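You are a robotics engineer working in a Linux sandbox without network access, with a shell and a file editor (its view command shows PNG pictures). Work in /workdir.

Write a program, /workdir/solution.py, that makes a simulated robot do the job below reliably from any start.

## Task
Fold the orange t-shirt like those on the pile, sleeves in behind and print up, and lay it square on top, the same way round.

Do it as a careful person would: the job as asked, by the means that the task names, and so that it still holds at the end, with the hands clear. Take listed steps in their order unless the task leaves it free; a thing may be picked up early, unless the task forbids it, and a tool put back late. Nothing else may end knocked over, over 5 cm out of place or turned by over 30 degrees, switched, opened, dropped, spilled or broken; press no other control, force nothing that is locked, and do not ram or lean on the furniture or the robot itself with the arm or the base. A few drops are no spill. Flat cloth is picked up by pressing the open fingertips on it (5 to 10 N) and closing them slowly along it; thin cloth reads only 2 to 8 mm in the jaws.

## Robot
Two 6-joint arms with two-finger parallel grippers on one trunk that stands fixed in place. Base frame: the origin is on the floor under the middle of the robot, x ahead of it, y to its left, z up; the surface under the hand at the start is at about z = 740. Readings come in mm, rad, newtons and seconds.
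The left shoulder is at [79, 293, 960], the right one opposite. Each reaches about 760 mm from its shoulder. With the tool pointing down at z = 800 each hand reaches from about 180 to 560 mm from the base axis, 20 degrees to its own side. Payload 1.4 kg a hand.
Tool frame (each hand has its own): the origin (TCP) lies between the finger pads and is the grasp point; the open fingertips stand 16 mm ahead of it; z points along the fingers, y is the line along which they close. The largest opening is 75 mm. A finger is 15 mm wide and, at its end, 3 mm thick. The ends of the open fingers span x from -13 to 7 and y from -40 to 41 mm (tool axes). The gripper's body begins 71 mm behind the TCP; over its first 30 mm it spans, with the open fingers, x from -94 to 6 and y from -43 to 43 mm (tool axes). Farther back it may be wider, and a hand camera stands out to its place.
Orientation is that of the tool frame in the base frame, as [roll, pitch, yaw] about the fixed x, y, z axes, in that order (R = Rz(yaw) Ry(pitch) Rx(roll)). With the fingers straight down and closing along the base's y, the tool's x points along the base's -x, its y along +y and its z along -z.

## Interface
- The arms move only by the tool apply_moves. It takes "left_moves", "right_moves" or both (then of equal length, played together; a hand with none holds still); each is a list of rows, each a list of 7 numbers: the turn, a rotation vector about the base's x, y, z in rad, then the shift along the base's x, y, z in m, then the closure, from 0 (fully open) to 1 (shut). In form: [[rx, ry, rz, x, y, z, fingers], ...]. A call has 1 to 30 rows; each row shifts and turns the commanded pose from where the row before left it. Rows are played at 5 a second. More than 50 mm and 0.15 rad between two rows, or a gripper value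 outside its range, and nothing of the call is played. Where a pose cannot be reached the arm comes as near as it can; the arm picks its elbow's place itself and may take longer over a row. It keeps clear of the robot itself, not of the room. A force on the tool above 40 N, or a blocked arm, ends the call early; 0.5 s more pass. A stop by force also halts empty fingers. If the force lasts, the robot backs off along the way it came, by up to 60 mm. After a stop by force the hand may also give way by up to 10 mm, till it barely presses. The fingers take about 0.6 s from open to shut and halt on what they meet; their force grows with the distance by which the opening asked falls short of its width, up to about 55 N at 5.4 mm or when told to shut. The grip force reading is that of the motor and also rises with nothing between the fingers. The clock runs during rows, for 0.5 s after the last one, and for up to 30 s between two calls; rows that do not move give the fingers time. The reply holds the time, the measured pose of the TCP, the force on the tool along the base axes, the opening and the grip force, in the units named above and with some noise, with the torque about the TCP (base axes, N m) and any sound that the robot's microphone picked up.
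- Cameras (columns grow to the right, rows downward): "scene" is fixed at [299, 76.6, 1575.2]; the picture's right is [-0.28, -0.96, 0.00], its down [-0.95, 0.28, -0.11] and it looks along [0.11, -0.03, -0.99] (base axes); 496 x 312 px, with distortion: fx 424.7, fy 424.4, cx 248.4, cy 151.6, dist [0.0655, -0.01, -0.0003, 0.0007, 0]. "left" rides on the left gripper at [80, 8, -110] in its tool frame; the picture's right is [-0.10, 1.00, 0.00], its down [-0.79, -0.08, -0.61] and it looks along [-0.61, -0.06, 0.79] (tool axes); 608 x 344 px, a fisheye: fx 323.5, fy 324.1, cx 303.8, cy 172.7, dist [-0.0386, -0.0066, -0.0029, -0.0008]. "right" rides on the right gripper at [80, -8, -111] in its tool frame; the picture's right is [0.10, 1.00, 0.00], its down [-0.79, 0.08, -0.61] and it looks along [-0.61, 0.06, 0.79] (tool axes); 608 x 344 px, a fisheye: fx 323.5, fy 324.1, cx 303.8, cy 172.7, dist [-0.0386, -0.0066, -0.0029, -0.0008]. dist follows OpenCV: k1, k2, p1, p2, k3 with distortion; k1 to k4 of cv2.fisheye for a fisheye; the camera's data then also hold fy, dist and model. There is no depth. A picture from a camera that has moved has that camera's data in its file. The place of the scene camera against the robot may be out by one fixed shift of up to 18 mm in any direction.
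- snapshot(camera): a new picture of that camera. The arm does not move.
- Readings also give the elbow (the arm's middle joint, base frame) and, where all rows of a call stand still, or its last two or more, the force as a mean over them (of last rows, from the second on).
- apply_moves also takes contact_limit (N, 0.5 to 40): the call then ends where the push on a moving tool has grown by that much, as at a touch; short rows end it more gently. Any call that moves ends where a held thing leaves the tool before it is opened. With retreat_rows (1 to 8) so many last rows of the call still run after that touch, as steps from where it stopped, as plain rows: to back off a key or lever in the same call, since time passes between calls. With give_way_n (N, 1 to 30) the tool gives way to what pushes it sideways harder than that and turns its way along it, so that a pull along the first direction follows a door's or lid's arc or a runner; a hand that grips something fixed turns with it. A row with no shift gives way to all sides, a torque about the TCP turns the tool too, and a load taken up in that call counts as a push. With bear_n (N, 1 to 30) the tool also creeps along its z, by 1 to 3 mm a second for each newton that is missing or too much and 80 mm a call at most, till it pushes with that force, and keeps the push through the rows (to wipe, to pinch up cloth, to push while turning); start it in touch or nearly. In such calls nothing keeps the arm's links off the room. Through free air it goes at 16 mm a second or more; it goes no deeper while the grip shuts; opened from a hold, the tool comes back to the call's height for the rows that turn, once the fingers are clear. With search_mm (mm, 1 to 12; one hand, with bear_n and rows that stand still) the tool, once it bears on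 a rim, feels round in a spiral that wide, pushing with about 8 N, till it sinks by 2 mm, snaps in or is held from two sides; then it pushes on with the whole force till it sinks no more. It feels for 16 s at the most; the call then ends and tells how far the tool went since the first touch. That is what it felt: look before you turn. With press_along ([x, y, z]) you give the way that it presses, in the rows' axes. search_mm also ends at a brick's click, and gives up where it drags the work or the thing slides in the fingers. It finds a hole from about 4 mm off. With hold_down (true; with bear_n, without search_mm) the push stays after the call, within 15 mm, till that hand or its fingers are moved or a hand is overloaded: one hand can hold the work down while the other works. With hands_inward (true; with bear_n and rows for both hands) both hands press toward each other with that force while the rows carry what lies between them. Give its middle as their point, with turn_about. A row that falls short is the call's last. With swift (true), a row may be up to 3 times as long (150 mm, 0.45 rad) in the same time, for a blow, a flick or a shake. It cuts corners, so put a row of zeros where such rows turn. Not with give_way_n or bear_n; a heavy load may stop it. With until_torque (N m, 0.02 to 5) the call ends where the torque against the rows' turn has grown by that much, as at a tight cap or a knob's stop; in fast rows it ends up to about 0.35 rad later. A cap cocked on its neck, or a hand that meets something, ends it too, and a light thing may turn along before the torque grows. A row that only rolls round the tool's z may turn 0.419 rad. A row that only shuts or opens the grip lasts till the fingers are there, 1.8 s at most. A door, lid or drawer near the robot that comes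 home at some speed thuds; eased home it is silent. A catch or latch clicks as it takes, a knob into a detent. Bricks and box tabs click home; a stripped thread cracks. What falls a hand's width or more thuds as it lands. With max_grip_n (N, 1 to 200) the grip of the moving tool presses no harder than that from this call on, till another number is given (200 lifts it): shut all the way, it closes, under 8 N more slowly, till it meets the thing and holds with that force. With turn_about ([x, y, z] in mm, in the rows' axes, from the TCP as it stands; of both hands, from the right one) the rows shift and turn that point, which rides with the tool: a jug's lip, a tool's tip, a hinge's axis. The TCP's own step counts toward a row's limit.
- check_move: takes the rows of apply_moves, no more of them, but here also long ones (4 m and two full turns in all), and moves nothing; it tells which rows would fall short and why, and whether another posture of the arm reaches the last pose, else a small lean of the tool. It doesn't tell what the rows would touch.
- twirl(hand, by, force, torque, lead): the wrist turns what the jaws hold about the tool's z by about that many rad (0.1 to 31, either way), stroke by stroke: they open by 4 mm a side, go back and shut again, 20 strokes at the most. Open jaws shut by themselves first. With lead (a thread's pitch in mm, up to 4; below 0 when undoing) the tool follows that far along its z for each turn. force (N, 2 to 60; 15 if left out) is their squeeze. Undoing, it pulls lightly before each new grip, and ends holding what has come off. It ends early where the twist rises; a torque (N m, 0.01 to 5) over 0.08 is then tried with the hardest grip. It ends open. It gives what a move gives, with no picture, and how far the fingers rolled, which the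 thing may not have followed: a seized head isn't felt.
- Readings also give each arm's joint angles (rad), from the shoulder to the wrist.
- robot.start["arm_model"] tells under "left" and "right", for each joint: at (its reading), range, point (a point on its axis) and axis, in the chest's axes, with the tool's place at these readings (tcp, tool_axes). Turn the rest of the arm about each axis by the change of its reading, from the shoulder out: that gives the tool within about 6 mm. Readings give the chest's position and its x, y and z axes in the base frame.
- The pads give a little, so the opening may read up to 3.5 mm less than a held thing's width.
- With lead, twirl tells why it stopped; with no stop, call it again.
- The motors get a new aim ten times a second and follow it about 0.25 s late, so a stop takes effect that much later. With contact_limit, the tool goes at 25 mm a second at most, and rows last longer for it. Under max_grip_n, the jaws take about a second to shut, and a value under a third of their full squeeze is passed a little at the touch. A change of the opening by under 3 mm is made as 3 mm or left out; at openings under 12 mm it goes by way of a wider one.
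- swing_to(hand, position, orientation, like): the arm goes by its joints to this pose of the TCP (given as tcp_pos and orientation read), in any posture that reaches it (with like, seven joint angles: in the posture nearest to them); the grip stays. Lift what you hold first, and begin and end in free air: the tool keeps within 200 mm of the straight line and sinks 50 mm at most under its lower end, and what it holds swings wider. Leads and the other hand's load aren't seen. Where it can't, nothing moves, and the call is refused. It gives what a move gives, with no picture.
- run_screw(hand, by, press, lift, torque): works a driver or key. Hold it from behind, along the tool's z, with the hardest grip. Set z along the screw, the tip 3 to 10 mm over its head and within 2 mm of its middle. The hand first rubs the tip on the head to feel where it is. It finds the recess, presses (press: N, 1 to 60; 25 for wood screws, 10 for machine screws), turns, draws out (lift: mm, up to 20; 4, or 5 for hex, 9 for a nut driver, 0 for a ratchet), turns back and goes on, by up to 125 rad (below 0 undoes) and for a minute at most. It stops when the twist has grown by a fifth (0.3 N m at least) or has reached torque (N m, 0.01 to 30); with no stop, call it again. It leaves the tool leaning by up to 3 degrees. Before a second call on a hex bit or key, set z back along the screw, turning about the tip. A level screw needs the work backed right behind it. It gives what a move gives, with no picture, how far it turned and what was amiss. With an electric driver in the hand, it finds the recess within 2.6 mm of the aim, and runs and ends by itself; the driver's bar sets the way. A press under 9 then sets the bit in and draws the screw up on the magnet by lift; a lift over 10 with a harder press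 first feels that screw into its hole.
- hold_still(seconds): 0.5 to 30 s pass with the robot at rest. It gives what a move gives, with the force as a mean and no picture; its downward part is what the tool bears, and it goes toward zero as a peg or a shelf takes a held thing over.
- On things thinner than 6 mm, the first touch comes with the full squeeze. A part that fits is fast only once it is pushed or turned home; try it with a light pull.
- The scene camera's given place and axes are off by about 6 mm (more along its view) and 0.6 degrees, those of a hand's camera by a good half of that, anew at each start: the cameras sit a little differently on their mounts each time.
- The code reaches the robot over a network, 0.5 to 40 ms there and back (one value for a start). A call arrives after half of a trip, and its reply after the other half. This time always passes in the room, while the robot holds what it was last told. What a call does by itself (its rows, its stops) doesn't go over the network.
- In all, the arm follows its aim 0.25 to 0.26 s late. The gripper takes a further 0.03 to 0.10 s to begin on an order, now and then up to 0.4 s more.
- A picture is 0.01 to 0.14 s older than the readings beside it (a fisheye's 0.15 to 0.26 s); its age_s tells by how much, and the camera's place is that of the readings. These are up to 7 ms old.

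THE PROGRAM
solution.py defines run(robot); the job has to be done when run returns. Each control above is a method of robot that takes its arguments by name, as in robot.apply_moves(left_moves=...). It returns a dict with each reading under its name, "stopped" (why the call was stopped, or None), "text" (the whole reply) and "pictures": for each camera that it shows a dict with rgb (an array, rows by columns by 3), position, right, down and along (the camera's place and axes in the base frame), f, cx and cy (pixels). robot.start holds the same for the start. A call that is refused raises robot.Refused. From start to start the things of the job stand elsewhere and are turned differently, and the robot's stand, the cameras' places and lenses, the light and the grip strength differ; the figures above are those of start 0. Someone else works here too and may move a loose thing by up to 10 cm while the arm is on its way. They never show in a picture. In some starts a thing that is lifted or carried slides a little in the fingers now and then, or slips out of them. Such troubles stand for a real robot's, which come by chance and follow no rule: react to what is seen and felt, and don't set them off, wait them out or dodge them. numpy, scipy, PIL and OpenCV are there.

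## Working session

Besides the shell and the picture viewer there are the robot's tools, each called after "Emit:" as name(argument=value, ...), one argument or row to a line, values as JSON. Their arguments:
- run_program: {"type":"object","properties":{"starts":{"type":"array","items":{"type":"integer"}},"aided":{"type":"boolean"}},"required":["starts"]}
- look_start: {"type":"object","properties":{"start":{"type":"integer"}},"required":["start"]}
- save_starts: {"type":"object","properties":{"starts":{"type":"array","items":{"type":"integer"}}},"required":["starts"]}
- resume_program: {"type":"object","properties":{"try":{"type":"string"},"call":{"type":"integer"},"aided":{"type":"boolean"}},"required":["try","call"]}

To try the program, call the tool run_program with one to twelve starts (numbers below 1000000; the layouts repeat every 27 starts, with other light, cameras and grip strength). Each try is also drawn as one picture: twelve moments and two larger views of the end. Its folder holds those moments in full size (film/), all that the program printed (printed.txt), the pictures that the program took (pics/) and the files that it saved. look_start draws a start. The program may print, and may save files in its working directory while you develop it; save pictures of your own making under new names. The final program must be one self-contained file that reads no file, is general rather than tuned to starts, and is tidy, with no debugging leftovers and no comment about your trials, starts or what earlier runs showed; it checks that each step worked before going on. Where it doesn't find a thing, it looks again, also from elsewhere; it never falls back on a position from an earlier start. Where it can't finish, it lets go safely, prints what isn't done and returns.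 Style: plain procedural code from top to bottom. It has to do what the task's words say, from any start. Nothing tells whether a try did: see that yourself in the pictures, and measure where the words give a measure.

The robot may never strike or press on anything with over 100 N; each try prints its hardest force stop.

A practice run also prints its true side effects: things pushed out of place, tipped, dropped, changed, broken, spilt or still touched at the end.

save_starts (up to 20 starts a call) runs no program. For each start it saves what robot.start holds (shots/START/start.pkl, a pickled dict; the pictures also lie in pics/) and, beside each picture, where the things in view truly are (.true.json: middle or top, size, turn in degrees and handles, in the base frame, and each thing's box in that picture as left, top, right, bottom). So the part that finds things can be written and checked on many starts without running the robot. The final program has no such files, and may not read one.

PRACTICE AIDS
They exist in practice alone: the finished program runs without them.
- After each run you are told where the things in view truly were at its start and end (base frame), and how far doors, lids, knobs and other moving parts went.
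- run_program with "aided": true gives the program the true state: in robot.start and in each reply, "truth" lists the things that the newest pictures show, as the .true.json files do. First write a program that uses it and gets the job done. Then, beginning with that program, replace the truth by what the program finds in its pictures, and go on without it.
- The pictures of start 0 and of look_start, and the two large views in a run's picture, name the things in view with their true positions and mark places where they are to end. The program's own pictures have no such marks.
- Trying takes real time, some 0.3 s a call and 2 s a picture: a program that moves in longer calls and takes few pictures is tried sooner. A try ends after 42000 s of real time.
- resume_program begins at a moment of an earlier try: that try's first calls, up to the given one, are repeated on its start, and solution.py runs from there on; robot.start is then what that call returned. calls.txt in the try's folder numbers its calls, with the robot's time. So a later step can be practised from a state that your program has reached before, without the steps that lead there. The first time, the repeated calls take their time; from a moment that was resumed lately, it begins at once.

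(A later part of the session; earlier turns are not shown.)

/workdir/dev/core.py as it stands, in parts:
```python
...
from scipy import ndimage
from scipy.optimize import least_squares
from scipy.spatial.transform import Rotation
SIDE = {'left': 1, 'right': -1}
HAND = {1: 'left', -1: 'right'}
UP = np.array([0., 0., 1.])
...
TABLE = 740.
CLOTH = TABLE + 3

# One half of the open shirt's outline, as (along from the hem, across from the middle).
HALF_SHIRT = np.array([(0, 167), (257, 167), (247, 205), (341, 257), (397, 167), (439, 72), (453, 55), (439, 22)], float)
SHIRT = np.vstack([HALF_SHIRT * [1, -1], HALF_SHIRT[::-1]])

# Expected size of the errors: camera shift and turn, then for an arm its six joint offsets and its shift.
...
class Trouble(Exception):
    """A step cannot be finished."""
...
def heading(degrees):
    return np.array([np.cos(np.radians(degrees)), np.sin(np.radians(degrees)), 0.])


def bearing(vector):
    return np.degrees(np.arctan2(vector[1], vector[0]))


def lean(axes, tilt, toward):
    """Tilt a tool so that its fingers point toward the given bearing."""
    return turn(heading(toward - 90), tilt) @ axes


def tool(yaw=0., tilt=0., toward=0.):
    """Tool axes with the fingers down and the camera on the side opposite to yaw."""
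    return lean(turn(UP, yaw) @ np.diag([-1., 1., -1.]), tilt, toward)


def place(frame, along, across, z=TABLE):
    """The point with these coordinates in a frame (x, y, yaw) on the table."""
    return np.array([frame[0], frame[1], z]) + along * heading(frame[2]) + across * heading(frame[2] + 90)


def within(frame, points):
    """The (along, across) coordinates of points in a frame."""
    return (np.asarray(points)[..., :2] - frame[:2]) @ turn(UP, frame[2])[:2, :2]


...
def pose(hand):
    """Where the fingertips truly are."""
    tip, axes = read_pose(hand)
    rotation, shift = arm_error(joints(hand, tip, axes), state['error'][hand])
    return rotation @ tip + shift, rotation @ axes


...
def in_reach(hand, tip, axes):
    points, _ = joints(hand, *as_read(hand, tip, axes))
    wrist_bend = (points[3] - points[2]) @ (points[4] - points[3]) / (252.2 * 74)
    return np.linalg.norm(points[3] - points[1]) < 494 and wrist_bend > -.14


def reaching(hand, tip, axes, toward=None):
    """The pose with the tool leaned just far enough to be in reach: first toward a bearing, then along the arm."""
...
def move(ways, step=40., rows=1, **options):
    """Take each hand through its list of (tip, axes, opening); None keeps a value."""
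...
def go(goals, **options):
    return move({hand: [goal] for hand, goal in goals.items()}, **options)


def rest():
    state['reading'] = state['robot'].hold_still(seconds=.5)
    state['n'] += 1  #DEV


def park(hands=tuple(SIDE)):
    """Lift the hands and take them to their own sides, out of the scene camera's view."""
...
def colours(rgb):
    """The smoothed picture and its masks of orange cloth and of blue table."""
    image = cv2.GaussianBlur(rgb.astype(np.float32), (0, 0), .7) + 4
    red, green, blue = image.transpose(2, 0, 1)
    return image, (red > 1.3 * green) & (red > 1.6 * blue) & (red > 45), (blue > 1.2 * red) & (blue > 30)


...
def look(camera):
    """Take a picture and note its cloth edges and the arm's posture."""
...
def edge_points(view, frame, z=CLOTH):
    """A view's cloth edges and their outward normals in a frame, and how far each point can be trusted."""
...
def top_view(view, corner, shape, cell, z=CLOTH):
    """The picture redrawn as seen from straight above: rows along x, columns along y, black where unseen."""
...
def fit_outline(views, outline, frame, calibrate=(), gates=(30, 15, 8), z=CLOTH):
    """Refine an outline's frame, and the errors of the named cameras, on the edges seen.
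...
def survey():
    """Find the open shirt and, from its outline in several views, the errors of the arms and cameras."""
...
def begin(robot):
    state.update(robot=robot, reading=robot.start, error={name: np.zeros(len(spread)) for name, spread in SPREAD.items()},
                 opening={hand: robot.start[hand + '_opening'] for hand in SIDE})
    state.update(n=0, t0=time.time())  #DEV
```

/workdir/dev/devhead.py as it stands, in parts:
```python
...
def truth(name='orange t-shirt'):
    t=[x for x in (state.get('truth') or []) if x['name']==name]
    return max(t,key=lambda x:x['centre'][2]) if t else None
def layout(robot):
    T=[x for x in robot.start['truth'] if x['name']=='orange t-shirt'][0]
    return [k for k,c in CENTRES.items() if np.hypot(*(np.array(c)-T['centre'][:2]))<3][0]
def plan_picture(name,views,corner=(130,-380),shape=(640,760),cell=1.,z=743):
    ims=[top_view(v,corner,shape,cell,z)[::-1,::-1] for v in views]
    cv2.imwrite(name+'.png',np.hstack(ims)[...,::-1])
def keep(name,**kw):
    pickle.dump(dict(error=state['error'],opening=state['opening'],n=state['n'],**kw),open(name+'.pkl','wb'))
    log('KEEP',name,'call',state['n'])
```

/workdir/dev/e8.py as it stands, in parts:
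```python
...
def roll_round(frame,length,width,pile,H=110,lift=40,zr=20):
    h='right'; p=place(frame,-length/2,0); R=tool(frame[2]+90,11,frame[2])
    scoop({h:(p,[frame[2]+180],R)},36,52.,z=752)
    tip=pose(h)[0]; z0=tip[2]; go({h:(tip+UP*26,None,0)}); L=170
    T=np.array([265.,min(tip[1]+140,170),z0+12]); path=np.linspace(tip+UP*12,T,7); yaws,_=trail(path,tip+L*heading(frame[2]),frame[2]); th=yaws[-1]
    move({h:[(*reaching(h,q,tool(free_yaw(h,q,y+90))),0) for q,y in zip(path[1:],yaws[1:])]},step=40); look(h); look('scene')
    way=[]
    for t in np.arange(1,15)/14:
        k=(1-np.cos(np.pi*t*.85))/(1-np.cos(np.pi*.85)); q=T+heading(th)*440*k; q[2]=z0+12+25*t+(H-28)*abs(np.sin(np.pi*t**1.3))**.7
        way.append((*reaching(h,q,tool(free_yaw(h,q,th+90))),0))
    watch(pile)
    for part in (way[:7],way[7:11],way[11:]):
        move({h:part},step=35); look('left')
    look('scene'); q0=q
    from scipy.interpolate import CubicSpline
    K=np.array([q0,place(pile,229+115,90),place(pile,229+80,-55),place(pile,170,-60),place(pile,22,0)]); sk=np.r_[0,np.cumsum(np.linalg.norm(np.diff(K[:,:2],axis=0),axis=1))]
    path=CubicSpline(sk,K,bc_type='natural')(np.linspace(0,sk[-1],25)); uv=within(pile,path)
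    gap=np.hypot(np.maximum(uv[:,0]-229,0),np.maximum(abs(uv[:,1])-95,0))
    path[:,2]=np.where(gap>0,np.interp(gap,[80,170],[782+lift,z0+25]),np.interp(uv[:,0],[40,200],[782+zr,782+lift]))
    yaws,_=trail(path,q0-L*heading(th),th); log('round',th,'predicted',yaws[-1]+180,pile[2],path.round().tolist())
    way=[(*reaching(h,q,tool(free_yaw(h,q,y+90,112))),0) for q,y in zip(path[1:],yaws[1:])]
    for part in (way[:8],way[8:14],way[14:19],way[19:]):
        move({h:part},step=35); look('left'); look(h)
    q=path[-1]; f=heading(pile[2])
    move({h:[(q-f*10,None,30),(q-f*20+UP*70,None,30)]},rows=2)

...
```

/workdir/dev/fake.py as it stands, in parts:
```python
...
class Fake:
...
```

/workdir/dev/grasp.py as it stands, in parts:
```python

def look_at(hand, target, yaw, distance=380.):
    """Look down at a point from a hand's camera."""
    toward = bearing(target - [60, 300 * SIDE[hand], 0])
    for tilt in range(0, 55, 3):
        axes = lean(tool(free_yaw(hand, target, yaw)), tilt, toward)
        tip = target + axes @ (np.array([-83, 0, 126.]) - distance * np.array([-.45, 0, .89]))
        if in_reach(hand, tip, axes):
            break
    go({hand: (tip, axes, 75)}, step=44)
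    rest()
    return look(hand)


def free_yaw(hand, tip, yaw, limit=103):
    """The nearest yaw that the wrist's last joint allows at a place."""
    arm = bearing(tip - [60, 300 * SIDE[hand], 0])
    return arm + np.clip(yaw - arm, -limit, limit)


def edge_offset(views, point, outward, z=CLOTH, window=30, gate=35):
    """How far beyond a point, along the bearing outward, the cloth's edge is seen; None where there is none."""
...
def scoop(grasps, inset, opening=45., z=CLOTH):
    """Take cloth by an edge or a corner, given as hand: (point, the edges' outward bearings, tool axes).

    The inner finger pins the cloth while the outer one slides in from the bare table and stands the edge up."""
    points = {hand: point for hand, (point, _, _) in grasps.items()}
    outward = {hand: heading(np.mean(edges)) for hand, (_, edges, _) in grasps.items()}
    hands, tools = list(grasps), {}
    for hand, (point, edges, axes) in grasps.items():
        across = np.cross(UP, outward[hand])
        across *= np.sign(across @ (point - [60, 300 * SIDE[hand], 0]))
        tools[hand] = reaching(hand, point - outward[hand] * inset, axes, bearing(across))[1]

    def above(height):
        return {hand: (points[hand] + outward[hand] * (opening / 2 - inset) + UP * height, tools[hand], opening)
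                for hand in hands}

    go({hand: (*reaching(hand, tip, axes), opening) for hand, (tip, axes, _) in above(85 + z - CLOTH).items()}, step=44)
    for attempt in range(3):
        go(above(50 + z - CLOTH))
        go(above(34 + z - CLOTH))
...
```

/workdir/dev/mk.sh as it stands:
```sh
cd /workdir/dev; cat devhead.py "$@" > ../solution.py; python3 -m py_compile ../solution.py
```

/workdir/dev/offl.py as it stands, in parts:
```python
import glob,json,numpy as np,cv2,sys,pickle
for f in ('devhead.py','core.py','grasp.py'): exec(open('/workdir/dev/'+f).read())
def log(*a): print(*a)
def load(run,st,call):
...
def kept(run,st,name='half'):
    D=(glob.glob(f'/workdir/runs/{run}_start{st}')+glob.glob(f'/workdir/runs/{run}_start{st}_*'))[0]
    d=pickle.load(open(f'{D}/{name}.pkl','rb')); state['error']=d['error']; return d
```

View /workdir/tmp/m.png

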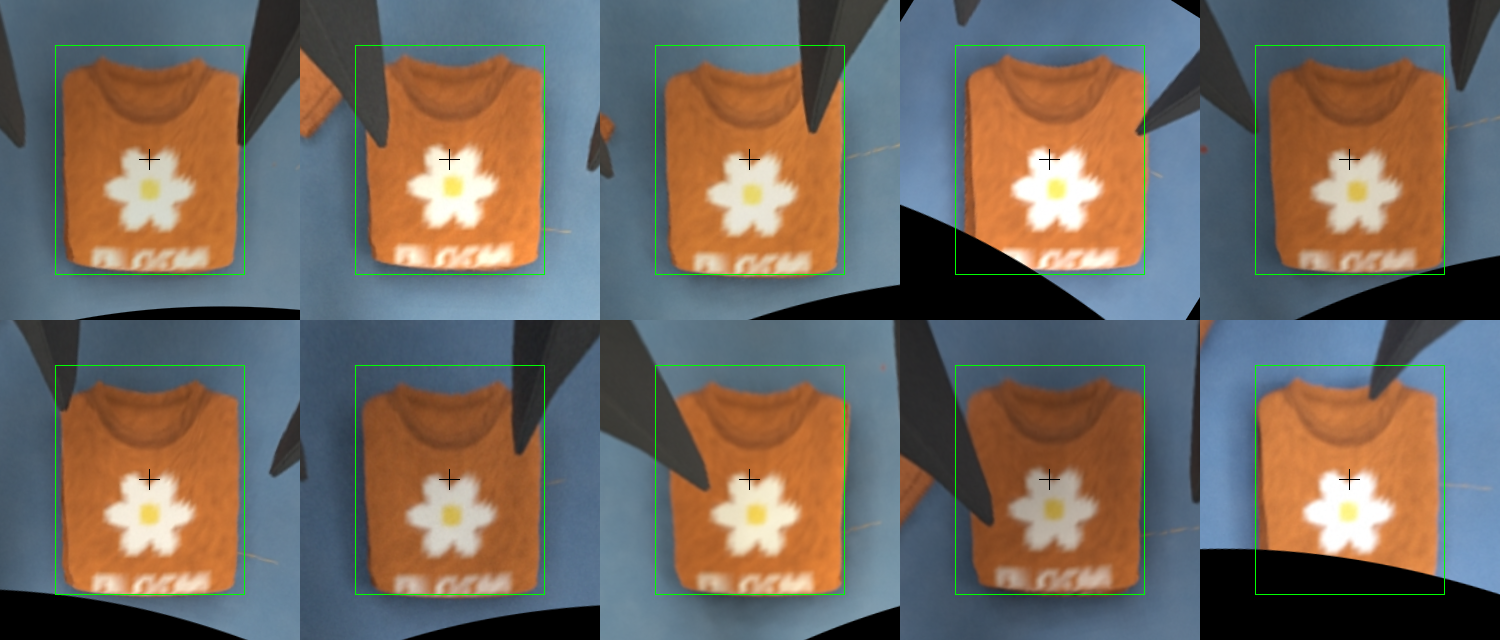

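```bash
cd /workdir/dev; cat > pile.py <<'E'


# ---------------------------------------------------------------- finding the pile

def find_print(view, z=PILE_TOP):
    """The frame of a folded shirt that lies print up, from its flower and the lettering below it; or None."""
    corner, cell = np.array([0., -1000.]), 2.5
    image, cloth, table = colours(top_view(view, corner, (400, 800), cell, z))
    if not cloth.any():
        return None
    light = ~cloth & ~table & (image[..., 1] > 1.25 * np.median(image[cloth][:, 1]))
    holes, count = ndimage.label(ndimage.binary_fill_holes(cloth) & ~cloth)
    areas = ndimage.sum(light, holes, np.arange(count + 1))[1:] * cell ** 2
    if not count or not 2500 < areas.max() < 9000:
        return None
    flower = corner + cell * np.argwhere(holes == areas.argmax() + 1).mean(0)
    letters = corner + cell * np.argwhere(light & ndimage.binary_dilation(cloth, iterations=3)) - flower
    letters = letters[abs(np.linalg.norm(letters, axis=1) - 82) < 24]
    yaw = bearing(-letters.mean(0)) if len(letters) > 30 else 0.
    return np.r_[flower - FLOWER * heading(yaw)[:2], yaw]


def find_pile(guess=None):
    """The frame of the pile's top shirt, with its origin in the middle of the fold edge, and the hand on its side."""
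    stations = [np.array([x, y * s, PILE_TOP]) for s in (-1, 1) for x, y in ((380, 430), (300, 330), (300, 560), (540, 450))]
    for station in ([] if guess is None else [place(guess, 100, 0, PILE_TOP)]) + stations:
        hand = HAND[np.sign(station[1])]
        pile = find_print(look_at(hand, station, 0))
        if pile is None:
            continue
        view = look_at(hand, place(pile, 105, 0, PILE_TOP), pile[2])
        pile = find_print(view)
        if pile is not None:
            fitted, share = fit_outline([view], FOLDED, pile, gates=(25, 12, 8), z=PILE_TOP - 10)
            log('pile', pile, fitted, share)  #DEV
            if share > .5:
                return fitted
    raise Trouble('the pile was not found')
E
cat > t_pile.py <<'E'
exec(open('offl.py').read()); PILE_TOP=780; FLOWER=84; exec(open('pile.py').read())
im=np.zeros((900,750,3),np.uint8); P=[]
for st in (0,1,3,4,6,7,8,9,10,11,12,13):
    d=kept('010',st); v=load('010',st,24); p=d['pile']; f=find_print(v)
    pts,n,t=edge_points(v,p,770); ok=(abs(pts[:,0]-115)<150)&(abs(pts[:,1])<120)
    if f is None: print(st,None); continue
    o=within(p,place(f,FLOWER,0)); print(st,o.round(1),round(f[2]-p[2],1)); P.append(pts[ok]-(o-[84,0]))
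    for q in P[-1]: cv2.circle(im,(int(375-3*q[1]),int(800-3*q[0])),2,(50+st*15,255-st*15,200),-1)
P=np.vstack(P)
for u in range(0,230,25): s=abs(P[:,0]-u)<10; print(u,np.median(P[s&(P[:,1]>70),1]).round(),np.median(P[s&(P[:,1]<-70),1]).round())
for v in range(-80,81,16): s=abs(P[:,1]-v)<5; print('v',v,np.median(P[s&(P[:,0]<30),0]).round(),np.median(P[s&(P[:,0]>180),0]).round())
E
python t_pile.py 2>/dev/null
```

```text
0 [84.1  0.1] 2.8
1 [87.  -3.2] 1.7
3 [79.  -2.5] 2.7
4 None
6 [84.7 -7.1] 6.0
7 [82.2 -7. ] 1.6
8 None
9 [79.6  0.4] 1.0
10 [78.2 -1.9] 3.2
11 [79.3 -5.9] 1.4
12 [84.5 -3.8] 2.1
13 None
0 nan -72.0
25 83.0 -87.0
50 87.0 -89.0
75 87.0 -89.0
100 88.0 -91.0
125 89.0 -91.0
150 90.0 -92.0
175 90.0 -92.0
200 89.0 -92.0
225 73.0 -71.0
v -80 12.0 212.0
v -64 7.0 216.0
v -48 4.0 225.0
v -32 3.0 219.0
v -16 3.0 215.0
v 0 2.0 214.0
v 16 5.0 216.0
v 32 6.0 219.0
v 48 nan 225.0
v 64 11.0 217.0
v 80 19.0 211.0
```

```bash
cd /workdir/dev; python - <<'E'
s=open('core.py').read()
s=s.replace("""# One half of the open shirt's outline, as (along from the hem, across from the middle).
HALF_SHIRT = np.array([(0, 167), (257, 167), (247, 205), (341, 257), (397, 167), (439, 72), (453, 55), (439, 22)], float)
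SHIRT = np.vstack([HALF_SHIRT * [1, -1], HALF_SHIRT[::-1]])
""","""PILE_TOP = TABLE + 42
LENGTH, WIDTH = 229., 189.          # of a folded shirt
FLOWER = 83.                        # from a folded shirt's fold edge to the middle of its flower

# Outlines of an open and of a folded shirt, as (along toward the collar, across from the middle).
HALF_SHIRT = np.array([(0, 167), (257, 167), (247, 205), (341, 257), (397, 167), (439, 72), (453, 55), (439, 22)], float)
HALF_FOLDED = np.array([(3, 45), (14, 82), (50, 88), (207, 91), (224, 48), (214, 14)], float)
SHIRT, FOLDED = (np.vstack([half * [1, -1], half[::-1]]) for half in (HALF_SHIRT, HALF_FOLDED))
""").replace("from scipy.optimize import least_squares","from scipy.interpolate import CubicSpline\nfrom scipy.optimize import least_squares")
open('core.py','w').write(s)
s=open('grasp.py').read()
s=s.replace("distance=380.","distance=400.").replace("np.array([-.45, 0, .89])","np.array([-.51, 0, .86])")
s=s.replace("""        tools[hand] = reaching(hand, point - outward[hand] * inset, axes, bearing(across))[1]
""","""        for tip in (point - outward[hand] * inset, point + outward[hand] * (opening / 2 - inset) + UP * 20):
            axes = reaching(hand, tip, axes, bearing(across))[1]
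        tools[hand] = axes
""")
open('grasp.py','w').write(s)
E
cat > e9.py <<'E'


def fold_sleeve(frame,s,u=324,H=65,F=94.,top=22,inset=16,sweep=35):
    hand=HAND[s]; e=205+(u-247)*52/94; p=place(frame,u,s*e); out=heading(frame[2]+90*s)
    R=tool(frame[2],5,frame[2]-90*s)
    scoop({hand:(p,[frame[2]+90*s],R)},inset)
    tip=pose(hand)[0]; z0=tip[2]; a,b=within(frame,tip); r=s*b-F
    way=[]; R0=tool(frame[2])
    go({hand:(tip+UP*26,None,0)})
    for t in np.arange(1,11)/10:
        q=place(frame,a,s*(F+r*np.cos(np.pi*t)),z0+top+(H-top)*abs(np.sin(np.pi*t))**.7)
        way.append((*reaching(hand,q,R0,frame[2]),0))
    move({hand:way[:-2]},step=46); move({hand:way[-2:]},step=46); look(hand)
    log('before sweep',fit_outline([look('scene')],SHIRT,frame,gates=(25,12,8)))
    if sweep: move({hand:[(*reaching(hand,q-out*14,R0,frame[2]),28),(*reaching(hand,q-out*sweep,R0,frame[2]),28)]},rows=2)
    else: go({hand:(*reaching(hand,q-out*8,R0,frame[2]),60)},rows=3)
    look(hand)
    go({hand:(*reaching(hand,q-out*(sweep or 8)+UP*70,R0,frame[2]),None)})
    park([hand]); v=look('scene'); plan_picture('step%d'%(1 if s<0 else 2),[v]); log(truth())
    return v

def side_at(views,frame,u,s,guess=95,z=CLOTH+4):
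    o=edge_offset(views,place(frame,u,s*guess),frame[2]+90*s,z,25,45)
    return np.nan if o is None else s*(guess+o)

def both_views(frame,u):
    hand='left' if place(frame,u,0)[1]>-40 else 'right'
    v=look_at(hand,place(frame,u,0),frame[2]-90*SIDE[hand]); park([hand])
    return [v,look('scene')]

def box(length,width): return np.array([(-1,-1),(1,-1),(1,1),(-1,1)])*[length/2,width/2]

def measure(views,frame,length,width,z):
    for gates in ((60,35),(25,)):
        frame,share=fit_outline(views,box(length,width),frame,gates=gates,z=z)
        o=[edge_offset(views,place(frame,*(np.array([length,width])/2*heading(b)[:2])),frame[2]+b,z,70,35) for b in (0,90,180,270)]
        o=[-(o[k-2] or 0) if o[k] is None else o[k] for k in range(4)]
        frame=np.r_[place(frame,(o[0]-o[2])/2,(o[1]-o[3])/2)[:2],frame[2]]; length+=o[0]+o[2]; width+=o[1]+o[3]
    log('MEASURE',frame,round(length),round(width),round(share,2))
    return frame,length,width

def corner_tool(hand,point,heading_,s,inward=6,tilt=24):
    yaw=free_yaw(hand,point,heading_+s*45)
    return lean(tool(yaw,inward,yaw-90*s),tilt,yaw+180)

def fold_half(frame,views,H=130,reach=395,inset=28,top=36,sweep=38):
    us=np.array([30,100,170,240,310,390]); prof={s:np.array([side_at(views,frame,u,s) for u in us]) for s in (1,-1)}
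    log('profile',prof[1],prof[-1],'width',prof[1]-prof[-1])
    m=(prof[1]+prof[-1])/2; ok=np.isfinite(m); k1,k0=np.polyfit(us[ok],m[ok],1)
    grasps={}
    for s,hand in HAND.items():
        v=prof[s][0] if np.isfinite(prof[s][0]) else s*92
        p=place(frame,0,v); p=p-heading(frame[2])*(edge_offset(views,p-heading(frame[2]+90*s)*25,frame[2]+180,gate=45) or 0)
        grasps[hand]=(p,[frame[2]+180*s,frame[2]+90*s],corner_tool(hand,p,frame[2],s))
    frame=np.r_[place(frame,0,k0)[:2],frame[2]+np.degrees(k1)]
    pts=scoop(grasps,inset,z=CLOTH+3)
    tips={h:pose(h)[0] for h in SIDE}; loc={h:within(frame,tips[h]) for h in SIDE}; hem=np.mean([within(frame,pts[h])[0] for h in SIDE])
    go({h:(tips[h]+UP*26,None,0) for h in SIDE})
    pull=max(0,(min(t[0] for t in tips.values())-235)/np.cos(np.radians(frame[2])))
    ways={h:[] for h in SIDE}; ends={}; half=(loc['left'][1]-loc['right'][1])/2; depth=np.mean([l[0] for l in loc.values()])-hem
    land=hem+reach-depth; log('hem',hem,loc,'depth',depth,'pull',pull)
    for s,h in HAND.items():
        a,b=loc[h]; z0=tips[h][2]; R=pose(h)[1]
        end=place(frame,land-pull,s*half); R1=tool(free_yaw(h,end,frame[2]+s*80),22,frame[2]-90*s); w=Rotation.from_matrix(R1@R.T).as_rotvec()
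        ways[h].append((place(frame,a-pull,b,z0+14),R,0))
        for t in np.arange(1,13)/12:
            k=(1-np.cos(np.pi*t))/2
            q=place(frame,a-pull+k*(land-a),b+min(1,2*k)*(s*half-b),z0+14+(top-14)*t+(H-25)*abs(np.sin(np.pi*t))**.8)
            ways[h].append((*reaching(h,q,cv2.Rodrigues(k*w)[0]@R),0))
        ends[h]=q,R1
    move({h:w[:-2] for h,w in ways.items()},step=40); move({h:w[-2:] for h,w in ways.items()},step=30); look('right'); look('left')
    f=heading(frame[2])
    move({h:[(*reaching(h,q+f*14,R),28),(*reaching(h,q+f*sweep,R),28)] for h,(q,R) in ends.items()},rows=2); look('right')
    go({h:(*reaching(h,q+f*(sweep-5)+UP*70,R),28) for h,(q,R) in ends.items()})
    park()
    return np.r_[place(frame,hem+330-pull,0)[:2],frame[2]]

def packet_views(frame,name,z=752):
    views=both_views(frame,0)
    plan_picture(name,views,corner=frame[:2]-200,shape=(400,400),z=z); log(truth())
    return measure(views,frame,232,190,z)

def trail(path,direction,L=125):
    """The directions that a towed thing takes along the hand's path."""
    pivot=path[0]-L*heading(direction); out=[direction]
    for a,b in zip(path,path[1:]):
        for k in np.arange(1,6)/5:
            p=a+k*(b-a); direction+=(bearing(p-pivot)-direction+180)%360-180; pivot=p-L*heading(direction)
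        out.append(direction)
    return np.array(out)

def watch(pile):
    p=np.array([420,330,930.]); b=bearing(place(pile,130,0)-p)
    go({'left':(p,tool(b+15,33,b),75)},step=44)

def round_path(q0,th,pile,bite,margin,aim=0):
    base=np.array([60,-300,0]); best=None
    while margin>70 and (np.linalg.norm((place(pile,LENGTH+margin,40)-base)[:2])>675 or place(pile,LENGTH+margin,0)[0]>715): margin-=5
    for swing in range(0,60,3):
        K=np.array([q0,place(pile,LENGTH+margin,100),place(pile,LENGTH+margin-45,-swing),place(pile,170,-swing*.45),place(pile,bite,0)]); K[:,2]=TABLE
        sk=np.r_[0,np.cumsum(np.linalg.norm(np.diff(K,axis=0),axis=1)**.5)]
        fine=CubicSpline(sk,K,bc_type='natural')(np.linspace(0,sk[-1],200)); run=np.r_[0,np.cumsum(np.linalg.norm(np.diff(fine,axis=0),axis=1))]
        path=fine[np.searchsorted(run,np.linspace(0,run[-1]-.01,int(run[-1]/30)))]
        yaws=trail(path,th)
        if yaws[-1]+180-pile[2]<aim: break
    log('round',th,'margin',margin,'swing',swing,'left',yaws[-1]+180-pile[2],within(pile,path).round().astype(int).tolist())
    return path,yaws

def roll_round(frame,length,width,pile,H=90,lift=28,zr=22,inset=24,margin=140,sweep=35,aim=1):
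    h='right'; p=place(frame,-length/2,0); R=tool(frame[2]+90,11,frame[2])
    scoop({h:(p,[frame[2]+180],R)},inset,inset+20.,z=752)
    tip=pose(h)[0]; z0=tip[2]; go({h:(tip+UP*26,None,0)}); bite=inset-4
    T=np.array([255.,min(tip[1]+170,215),z0+12]); path=np.linspace(tip+UP*12,T,7); yaws=trail(path,frame[2]+180)-180; th=yaws[-1]
    move({h:[(*reaching(h,q,tool(free_yaw(h,q,y+90))),0) for q,y in zip(path[1:],yaws[1:])]},step=40); look(h); look('scene')
    way=[]
    for t in np.arange(1,15)/14:
        k=(1-np.cos(np.pi*t*.85))/(1-np.cos(np.pi*.85)); q=T+heading(th)*(2*(length-inset)+10)*k; q[2]=z0+12+25*t+(H-28)*abs(np.sin(np.pi*t**1.3))**.7
        way.append((*reaching(h,q,tool(free_yaw(h,q,th+90))),0))
    for part in (way[:8],way[8:]):
        move({h:part},step=35); look(h)
    look('scene'); watch(pile)
    path,yaws=round_path(q,th,pile,bite,margin,aim); uv=within(pile,path)
    gap=np.hypot(np.maximum(uv[:,0]-LENGTH,0),np.maximum(abs(uv[:,1])-WIDTH/2,0))
    path[:,2]=np.where(gap>0,np.interp(gap,[90,190],[PILE_TOP+lift,z0+25]),np.interp(uv[:,0],[40,200],[PILE_TOP+zr,PILE_TOP+lift]))
    way=[(*reaching(h,q,tool(free_yaw(h,q,y+90,112))),0) for q,y in zip(path[1:],yaws[1:])]
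    for part in (way[:-11],way[-11:-6],way[-6:-1]):
        move({h:part},step=35); look('left'); look(h)
    move({h:way[-1:]},rows=2); look(h); look('scene')
    q=path[-1]; f=heading(pile[2])
    move({h:[(q-f*14,None,28),(q-f*sweep,None,28)]},rows=2); look(h)
    go({h:(q-f*(sweep-10)+UP*80,None,28)})

def final(pile,name='final'):
    look('left'); v=look_at('right',place(pile,105,0,800),pile[2]); T=truth(); P=truth('folded orange t-shirt'); log(T)
    c=place(pile,115,0)[:2]; t=top_view(v,c-200,(400,400),1,800); t=cv2.warpAffine(t,cv2.getRotationMatrix2D((200,200),-pile[2],1),(400,400))
    cv2.rectangle(t,(200-95,200-115),(200+94,200+114),(0,255,0),1); cv2.imwrite(name+'.png',t[30:370,40:360][::-1,::-1,::-1])
    if P:
        tp=np.r_[place(np.r_[P['centre'][:2],P['yaw']+90],-114.5,0)[:2],P['yaw']+90]; log('PILE now in seen frame',within(pile,tp[:2]).round(),round(tp[2]-pile[2],1),P['centre'][2]); pile=tp
    if T: log('RESULT corners',within(pile,np.array(T['corners'])).round().astype(int).tolist(),'own',within(pile,np.array(T['own_corners'])).round().astype(int).tolist(),'neck',within(pile,np.array(T['neck'])).round(),'top',T['top_z'])
    look_at('right',place(pile,105,0,800),pile[2]-80,330)

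def run(robot):
    begin(robot); st=layout(robot); frame=survey(); park()
    side=[dict(inset=16,H=65,top=22,sweep=35),dict(inset=22,H=65,top=24,sweep=45),dict(inset=16,H=80,top=26,sweep=0)][{0:0,3:0,8:0,9:0,12:0,1:1,4:1,10:1,13:1,6:2,7:2,11:2}.get(st,0)]
    log('FOLD right',side); v=fold_sleeve(frame,-1,**side)
    new,share=fit_outline([v],SHIRT,frame,gates=(25,12,8)); log('refit',frame,new,share); frame=new
    log('FOLD left'); fold_sleeve(frame,1,**dict(side,top=side['top']+5))
    views=both_views(frame,220); plan_picture('strip',views); keep('sides',frame=frame)
    log('FOLD half'); frame=fold_half(frame,views)
    frame,length,width=packet_views(frame,'packet')
    pile=find_pile(); P=truth('folded orange t-shirt'); tp=np.r_[place(np.r_[P['centre'][:2],P['yaw']+90],-114.5,0)[:2],P['yaw']+90]
    log('PILE true in seen frame',within(pile,tp[:2]).round(),round(tp[2]-pile[2],1))
    keep('half',frame=frame,pile=pile,length=length,width=width)
    kw=dict(inset={0:20,1:20,4:20,9:20,3:26,6:26,8:26,12:26,7:32,10:32,11:26,13:20}.get(st,24),H={0:80,3:80,7:80,8:80,13:80,11:80}.get(st,100),zr={1:16,6:16,10:16,11:16,13:16,3:16}.get(st,26))
    log('FOLD round',kw); roll_round(frame,length,width,pile,**kw)
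    final(pile)
E
sh mk.sh core.py grasp.py pile.py e9.py
cat > dry9.py <<'E'
from fake import *
for st in map(int,sys.argv[1:]):
    R=Fake(st); S.begin(R); d=pickle.load(open(f'/workdir/runs/009_start{st}/survey.pkl','rb')); frame,pile=d['frame'],d['pile']; S.log('=====',st)
    pile=pickle.load(open(f'/workdir/runs/010_start{st}/half.pkl','rb'))['pile']
    S.park(); S.fold_sleeve(frame,-1); S.fold_sleeve(frame,1,sweep=0); views=S.both_views(frame,220)
    o=S.side_at; S.side_at=lambda v,f,u,s:s*92.
    S.log('FOLD half'); f=S.fold_half(frame,views); S.side_at=o
    f,l,w=S.packet_views(f,'p')
    try: S.find_pile()
    except S.Trouble: pass
    S.park(); S.log('FOLD round'); S.roll_round(f,l,w,pile); S.final(pile)
E
rm -f ../tmp/dry/log.txt; python dry9.py 0 4 6 11 12 13 2>&1 | tail; grep "=====\|??\|^round" ../tmp/dry/log.txt | cut -c1-420
```

```text
===== 0
   ?? limit right [ 174. -381.  936.] q6 37 span 245
   ?? limit right [ 146. -364.  915.] q6 48 span 208
   ?? limit right [ 118. -348.  894.] q6 96 span 184
   ?? limit right [  89. -332.  873.] q6 167 span 160
   ?? limit right [  61. -315.  851.] q6 177 span 165
   ?? limit right [  76. -346.  870.] q6 162 span 168
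   ?? limit right [  90. -376.  888.] q6 124 span 188
   ?? limit right [ 105. -407.  907.] q6 92 span 214
   ?? limit right [ 120. -438.  926.] q6 76 span 245
   ?? limit right [ 135. -468.  944.] q6 68 span 282
   ?? limit right [ 149. -499.  963.] q6 64 span 323
   ?? limit right [ 164. -529.  981.] q6 61 span 367
   ?? limit right [ 179. -560. 1000.] q6 58 span 411
   ?? limit left [174. 381. 936.] q6 37 span 245
   ?? limit left [146. 364. 915.] q6 48 span 208
   ?? limit left [118. 348. 894.] q6 96 span 184
   ?? limit left [ 89. 332. 873.] q6 167 span 160
   ?? limit left [ 61. 315. 851.] q6 177 span 165
   ?? limit left [ 76. 346. 870.] q6 162 span 168
   ?? limit left [ 90. 376. 888.] q6 124 span 188
   ?? limit left [105. 407. 907.] q6 92 span 214
   ?? limit left [120. 438. 926.] q6 76 span 245
   ?? limit left [135. 468. 944.] q6 68 span 282
   ?? limit left [149. 499. 963.] q6 64 span 323
   ?? limit left [164. 529. 981.] q6 61 span 367
   ?? limit left [ 179.  560. 1000.] q6 58 span 411
round -33.92447212545113 margin 140 swing 51 left 0.9765364809245796 [[271, 361], [286, 332], [301, 302], [315, 272], [327, 247], [339, 217], [350, 187], [358, 158], [365, 128], [370, 93], [371, 64], [368, 31], [362, 2], [348, -29], [326, -50], [295, -57], [263, -52], [234, -44], [205, -35], [172, -24], [144, -16], [114, -10], [81, -5], [49, -2], [20, 0]]
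===== 4
   ?? limit right [ 174. -381.  936.] q6 37 span 245
   ?? limit right [ 146. -364.  915.] q6 48 span 208
   ?? limit right [ 118. -348.  894.] q6 96 span 184
   ?? limit right [  89. -332.  873.] q6 167 span 160
   ?? limit right [  61. -315.  851.] q6 177 span 165
   ?? limit right [  76. -346.  870.] q6 162 span 168
   ?? limit right [  90. -376.  888.] q6 124 span 188
   ?? limit right [ 105. -407.  907.] q6 92 span 214
   ?? limit right [ 120. -438.  926.] q6 76 span 245
   ?? limit right [ 135. -468.  944.] q6 68 span 282
   ?? limit right [ 149. -499.  963.] q6 64 span 323
   ?? limit right [ 164. -529.  981.] q6 61 span 367
   ?? limit right [ 179. -560. 1000.] q6 58 span 411
   ?? limit left [174. 381. 936.] q6 37 span 245
   ?? limit left [146. 364. 915.] q6 48 span 208
   ?? limit left [118. 348. 894.] q6 96 span 184
   ?? limit left [ 89. 332. 873.] q6 167 span 160
   ?? limit left [ 61. 315. 851.] q6 177 span 165
   ?? limit left [ 76. 346. 870.] q6 162 span 168
   ?? limit left [ 90. 376. 888.] q6 124 span 188
   ?? limit left [105. 407. 907.] q6 92 span 214
   ?? limit left [120. 438. 926.] q6 76 span 245
   ?? limit left [135. 468. 944.] q6 68 span 282
   ?? limit left [149. 499. 963.] q6 64 span 323
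   ?? limit left [164. 529. 981.] q6 61 span 367
   ?? limit left [ 179.  560. 1000.] q6 58 span 411
round -33.080613134080295 margin 140 swing 54 left 0.6395330225182363 [[252, 378], [269, 347], [284, 321], [299, 294], [312, 268], [327, 237], [339, 210], [350, 179], [360, 149], [366, 118], [370, 87], [371, 56], [368, 23], [361, -6], [347, -33], [324, -54], [292, -59], [263, -55], [234, -46], [201, -35], [171, -25], [143, -17], [112, -10], [82, -6], [49, -2], [20, 0]]
   ?? limit right [ 197. -256.  937.] q6 69 span 260
   ?? limit right [ 193. -255.  946.] q6 64 span 266
   ?? limit right [ 189. -255.  955.] q6 59 span 272
   ?? limit right [ 184. -255.  964.] q6 54 span 279
   ?? limit right [ 180. -254.  972.] q6 49 span 286
   ?? limit right [ 175. -254.  981.] q6 44 span 292
   ?? limit right [ 171. -253.  990.] q6 39 span 299
   ?? limit right [ 185. -251.  987.] q6 44 span 301
   ?? limit right [ 200. -248.  985.] q6 50 span 304
===== 6
   ?? limit right [ 174. -381.  936.] q6 37 span 245
   ?? limit right [ 146. -364.  915.] q6 48 span 208
   ?? limit right [ 118. -348.  894.] q6 96 span 184
   ?? limit right [  89. -332.  873.] q6 167 span 160
   ?? limit right [  61. -315.  851.] q6 177 span 165
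   ?? limit right [  76. -346.  870.] q6 162 span 168
   ?? limit right [  90. -376.  888.] q6 124 span 188
   ?? limit right [ 105. -407.  907.] q6 92 span 214
   ?? limit right [ 120. -438.  926.] q6 76 span 245
   ?? limit right [ 135. -468.  944.] q6 68 span 282
   ?? limit right [ 149. -499.  963.] q6 64 span 323
   ?? limit right [ 164. -529.  981.] q6 61 span 367
   ?? limit right [ 179. -560. 1000.] q6 58 span 411
   ?? limit left [174. 381. 936.] q6 37 span 245
   ?? limit left [146. 364. 915.] q6 48 span 208
   ?? limit left [118. 348. 894.] q6 96 span 184
   ?? limit left [ 89. 332. 873.] q6 167 span 160
   ?? limit left [ 61. 315. 851.] q6 177 span 165
   ?? limit left [ 76. 346. 870.] q6 162 span 168
   ?? limit left [ 90. 376. 888.] q6 124 span 188
   ?? limit left [105. 407. 907.] q6 92 span 214
   ?? limit left [120. 438. 926.] q6 76 span 245
   ?? limit left [135. 468. 944.] q6 68 span 282
   ?? limit left [149. 499. 963.] q6 64 span 323
   ?? limit left [164. 529. 981.] q6 61 span 367
   ?? limit left [ 179.  560. 1000.] q6 58 span 411
round -33.20511670259398 margin 140 swing 39 left 0.992805976541888 [[530, 257], [502, 238], [475, 218], [449, 198], [425, 177], [401, 152], [383, 128], [368, 99], [359, 67], [352, 34], [346, 2], [335, -27], [309, -45], [274, -45], [243, -38], [210, -29], [180, -20], [148, -13], [115, -7], [83, -3], [50, -1], [20, 0]]
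===== 11
   ?? limit right [ 174. -381.  936.] q6 37 span 245
   ?? limit right [ 146. -364.  915.] q6 48 span 208
   ?? limit right [ 118. -348.  894.] q6 96 span 184
   ?? limit right [  89. -332.  873.] q6 167 span 160
   ?? limit right [  61. -315.  851.] q6 177 span 165
   ?? limit right [  76. -346.  870.] q6 162 span 168
   ?? limit right [  90. -376.  888.] q6 124 span 188
   ?? limit right [ 105. -407.  907.] q6 92 span 214
   ?? limit right [ 120. -438.  926.] q6 76 span 245
   ?? limit right [ 135. -468.  944.] q6 68 span 282
   ?? limit right [ 149. -499.  963.] q6 64 span 323
   ?? limit right [ 164. -529.  981.] q6 61 span 367
   ?? limit right [ 179. -560. 1000.] q6 58 span 411
   ?? limit left [174. 381. 936.] q6 37 span 245
   ?? limit left [146. 364. 915.] q6 48 span 208
   ?? limit left [118. 348. 894.] q6 96 span 184
   ?? limit left [ 89. 332. 873.] q6 167 span 160
   ?? limit left [ 61. 315. 851.] q6 177 span 165
   ?? limit left [ 76. 346. 870.] q6 162 span 168
   ?? limit left [ 90. 376. 888.] q6 124 span 188
   ?? limit left [105. 407. 907.] q6 92 span 214
   ?? limit left [120. 438. 926.] q6 76 span 245
   ?? limit left [135. 468. 944.] q6 68 span 282
   ?? limit left [149. 499. 963.] q6 64 span 323
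   ?? limit left [164. 529. 981.] q6 61 span 367
   ?? limit left [ 179.  560. 1000.] q6 58 span 411
round -20.712372986873902 margin 140 swing 51 left 0.9972834929095029 [[199, 455], [216, 429], [233, 402], [249, 375], [265, 349], [284, 317], [298, 291], [312, 265], [327, 234], [338, 209], [349, 178], [359, 149], [366, 119], [371, 86], [372, 58], [369, 28], [362, -3], [348, -30], [323, -51], [293, -56], [262, -52], [232, -43], [201, -33], [171, -23], [141, -15], [112, -10], [81, -5], [50, -2], [20, 0]]
===== 12
   ?? limit right [ 174. -381.  936.] q6 37 span 245
   ?? limit right [ 146. -364.  915.] q6 48 span 208
   ?? limit right [ 118. -348.  894.] q6 96 span 184
   ?? limit right [  89. -332.  873.] q6 167 span 160
   ?? limit right [  61. -315.  851.] q6 177 span 165
   ?? limit right [  76. -346.  870.] q6 162 span 168
   ?? limit right [  90. -376.  888.] q6 124 span 188
   ?? limit right [ 105. -407.  907.] q6 92 span 214
   ?? limit right [ 120. -438.  926.] q6 76 span 245
   ?? limit right [ 135. -468.  944.] q6 68 span 282
   ?? limit right [ 149. -499.  963.] q6 64 span 323
   ?? limit right [ 164. -529.  981.] q6 61 span 367
   ?? limit right [ 179. -560. 1000.] q6 58 span 411
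   ?? limit left [174. 381. 936.] q6 37 span 245
   ?? limit left [146. 364. 915.] q6 48 span 208
   ?? limit left [118. 348. 894.] q6 96 span 184
   ?? limit left [ 89. 332. 873.] q6 167 span 160
   ?? limit left [ 61. 315. 851.] q6 177 span 165
   ?? limit left [ 76. 346. 870.] q6 162 span 168
   ?? limit left [ 90. 376. 888.] q6 124 span 188
   ?? limit left [105. 407. 907.] q6 92 span 214
   ?? limit left [120. 438. 926.] q6 76 span 245
   ?? limit left [135. 468. 944.] q6 68 span 282
   ?? limit left [149. 499. 963.] q6 64 span 323
   ?? limit left [164. 529. 981.] q6 61 span 367
   ?? limit left [ 179.  560. 1000.] q6 58 span 411
round -34.93829856168966 margin 100 swing 57 left 4.14403348796634 [[181, 355], [203, 328], [224, 301], [242, 278], [262, 251], [280, 224], [296, 196], [309, 168], [321, 135], [328, 105], [332, 71], [331, 42], [326, 10], [315, -21], [297, -48], [268, -60], [236, -54], [207, -42], [176, -28], [147, -18], [115, -10], [82, -5], [50, -2], [20, 0]]
===== 13
   ?? limit left [198. -55. 836.] q6 84 span 353
   ?? limit left [192. -97. 828.] q6 89 span 374
   ?? limit left [192. -97. 793.] q6 89 span 367
   ?? limit left [192. -97. 777.] q6 89 span 365
   ?? limit left [192. -97. 752.] q6 89 span 363
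   ?? limit left [192. -97. 752.] q6 89 span 363
   ?? limit left [192. -97. 752.] q6 89 span 363
   ?? limit left [192. -97. 752.] q6 89 span 363
   ?? limit left [192. -97. 752.] q6 89 span 363
   ?? limit left [192. -97. 752.] q6 89 span 363
   ?? limit left [195. -99. 745.] q6 89 span 367
   ?? limit left [ 199. -101.  745.] q6 89 span 371
   ?? limit right [ 174. -381.  936.] q6 37 span 245
   ?? limit right [ 146. -364.  915.] q6 48 span 208
   ?? limit right [ 118. -348.  894.] q6 96 span 184
   ?? limit right [  89. -332.  873.] q6 167 span 160
   ?? limit right [  61. -315.  851.] q6 177 span 165
   ?? limit right [  76. -346.  870.] q6 162 span 168
   ?? limit right [  90. -376.  888.] q6 124 span 188
   ?? limit right [ 105. -407.  907.] q6 92 span 214
   ?? limit right [ 120. -438.  926.] q6 76 span 245
   ?? limit right [ 135. -468.  944.] q6 68 span 282
   ?? limit right [ 149. -499.  963.] q6 64 span 323
   ?? limit right [ 164. -529.  981.] q6 61 span 367
   ?? limit right [ 179. -560. 1000.] q6 58 span 411
   ?? limit left [174. 381. 936.] q6 37 span 245
   ?? limit left [146. 364. 915.] q6 48 span 208
   ?? limit left [118. 348. 894.] q6 96 span 184
   ?? limit left [ 89. 332. 873.] q6 167 span 160
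   ?? limit left [ 61. 315. 851.] q6 177 span 165
   ?? limit left [ 76. 346. 870.] q6 162 span 168
   ?? limit left [ 90. 376. 888.] q6 124 span 188
   ?? limit left [105. 407. 907.] q6 92 span 214
   ?? limit left [120. 438. 926.] q6 76 span 245
   ?? limit left [135. 468. 944.] q6 68 span 282
   ?? limit left [149. 499. 963.] q6 64 span 323
   ?? limit left [164. 529. 981.] q6 61 span 367
   ?? limit left [ 179.  560. 1000.] q6 58 span 411
round -33.97723136552429 margin 140 swing 51 left 0.6126130970687598 [[382, 280], [380, 244], [378, 214], [375, 181], [372, 146], [370, 113], [368, 83], [364, 49], [359, 16], [352, -13], [335, -42], [307, -57], [272, -55], [242, -47], [211, -37], [179, -26], [149, -17], [117, -10], [83, -5], [53, -2], [20, 0]]
```

```bash
cd /workdir/dev; sed -i 's/for tilt in range(0, 55, 3):/for tilt in range(-24, 55, 3):/' grasp.py; sh mk.sh core.py grasp.py pile.py e9.py; rm -f ../tmp/dry/log.txt; python dry9.py 4 12 2>&1 | tail -5; grep -c "??" ../tmp/dry/log.txt; grep "??" ../tmp/dry/log.txt | head -8;  grep "look_at" ../tmp/dry/log.txt | cut -c1-90 | head -13
```

```text
60
   ?? limit right [ 174. -381.  936.] q6 37 span 245
   ?? limit right [ 146. -364.  915.] q6 48 span 208
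   ?? limit right [ 118. -348.  894.] q6 96 span 184
   ?? limit right [  89. -332.  873.] q6 167 span 160
   ?? limit right [  61. -315.  851.] q6 177 span 165
   ?? limit right [  76. -346.  870.] q6 162 span 168
   ?? limit right [  90. -376.  888.] q6 124 span 188
   ?? limit right [ 105. -407.  907.] q6 92 span 214
 c40 look_at t=39/1 |l [431 184 958] e=[0 0 0] re=0 tilt=0 op=75
 c66 look_at t=65/2 |l [511 195 947] e=[0 0 0] re=0 tilt=9 op=75
 c71 look_at t=70/2 |r [ 259 -430 1000] e=[0 0 0] re=0 tilt=0 op=75
 c74 look_at t=72/2 |r [  61 -315  851] e=[0 0 0] re=0 tilt=45 op=75
 c77 look_at t=74/2 |r [ 179 -560 1000] e=[0 0 0] re=0 tilt=0 op=75
 c80 look_at t=76/2 |r [ 398 -443  987] e=[0 0 0] re=0 tilt=6 op=75
 c83 look_at t=77/2 |l [ 259  430 1000] e=[0 0 0] re=0 tilt=0 op=75
 c86 look_at t=79/2 |l [ 61 315 851] e=[0 0 0] re=0 tilt=45 op=75
 c89 look_at t=81/2 |l [ 179  560 1000] e=[0 0 0] re=0 tilt=0 op=75
 c92 look_at t=83/2 |l [398 443 987] e=[0 0 0] re=0 tilt=6 op=75
 c131 look_at t=119/3 |r [ 171 -253  990] e=[0 0 0] re=0 tilt=12 op=75
 c134 look_at t=122/3 |r [ 369 -221  953] e=[0 0 0] re=0 tilt=9 op=75
 c40 look_at t=40/1 |l [495 174 953] e=[0 0 0] re=0 tilt=6 op=75
```

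```bash
cd /workdir/dev; python - <<'E'
s=open('grasp.py').read()
a=s.index('def look_at'); b=s.index('def free_yaw')
s=s[:a]+'''def look_at(hand, target, yaw, distance=400.):
    """Look down at a point with a hand's camera, from as near the given yaw as the arm allows."""
    toward = bearing(target - [60, 300 * SIDE[hand], 0])
    for swerve, tilt in ((swerve, tilt) for swerve in range(0, 130, 12) for tilt in range(0, 55, 3)):
        axes = lean(tool(free_yaw(hand, target, yaw + SIDE[hand] * swerve)), tilt, toward)
        tip = target + axes @ (np.array([-83, 0, 126.]) - distance * np.array([-.51, 0, .86]))
        if in_reach(hand, tip, axes) and tip[0] > 240:
            break
    go({hand: (tip, axes, 75)}, step=44)
    rest()
    return look(hand)


'''+s[b:]
open('grasp.py','w').write(s)
E
sh mk.sh core.py grasp.py pile.py e9.py; rm -f ../tmp/dry/log.txt; python dry9.py 4 12 8 6 2>&1 | tail -5; grep -c "??" ../tmp/dry/log.txt; grep "??" ../tmp/dry/log.txt | head -8;  grep "look_at" ../tmp/dry/log.txt | cut -c1-70 | head -12
```

```text
0
 c40 look_at t=39/1 |l [431 184 958] e=[0 0 0] re=0 tilt=0 op=75
 c66 look_at t=65/1 |l [511 195 947] e=[0 0 0] re=0 tilt=9 op=75
 c71 look_at t=70/1 |r [ 259 -430 1000] e=[0 0 0] re=0 tilt=0 op=75
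 c74 look_at t=73/2 |r [ 251 -214  997] e=[0 0 0] re=0 tilt=3 op=75
 c77 look_at t=75/2 |r [ 263 -445 1000] e=[0 0 0] re=0 tilt=0 op=75
 c80 look_at t=77/2 |r [ 398 -443  987] e=[0 0 0] re=0 tilt=6 op=75
 c83 look_at t=78/2 |l [ 259  430 1000] e=[0 0 0] re=0 tilt=0 op=75
 c86 look_at t=81/2 |l [251 214 997] e=[0 0 0] re=0 tilt=3 op=75
 c89 look_at t=83/2 |l [ 263  445 1000] e=[0 0 0] re=0 tilt=0 op=75
 c92 look_at t=86/2 |l [398 443 987] e=[0 0 0] re=0 tilt=6 op=75
 c131 look_at t=121/3 |r [ 241 -198 1010] e=[0 0 0] re=0 tilt=6 op=75
 c134 look_at t=123/3 |r [ 344 -220  958] e=[0 0 0] re=0 tilt=0 op=75
```

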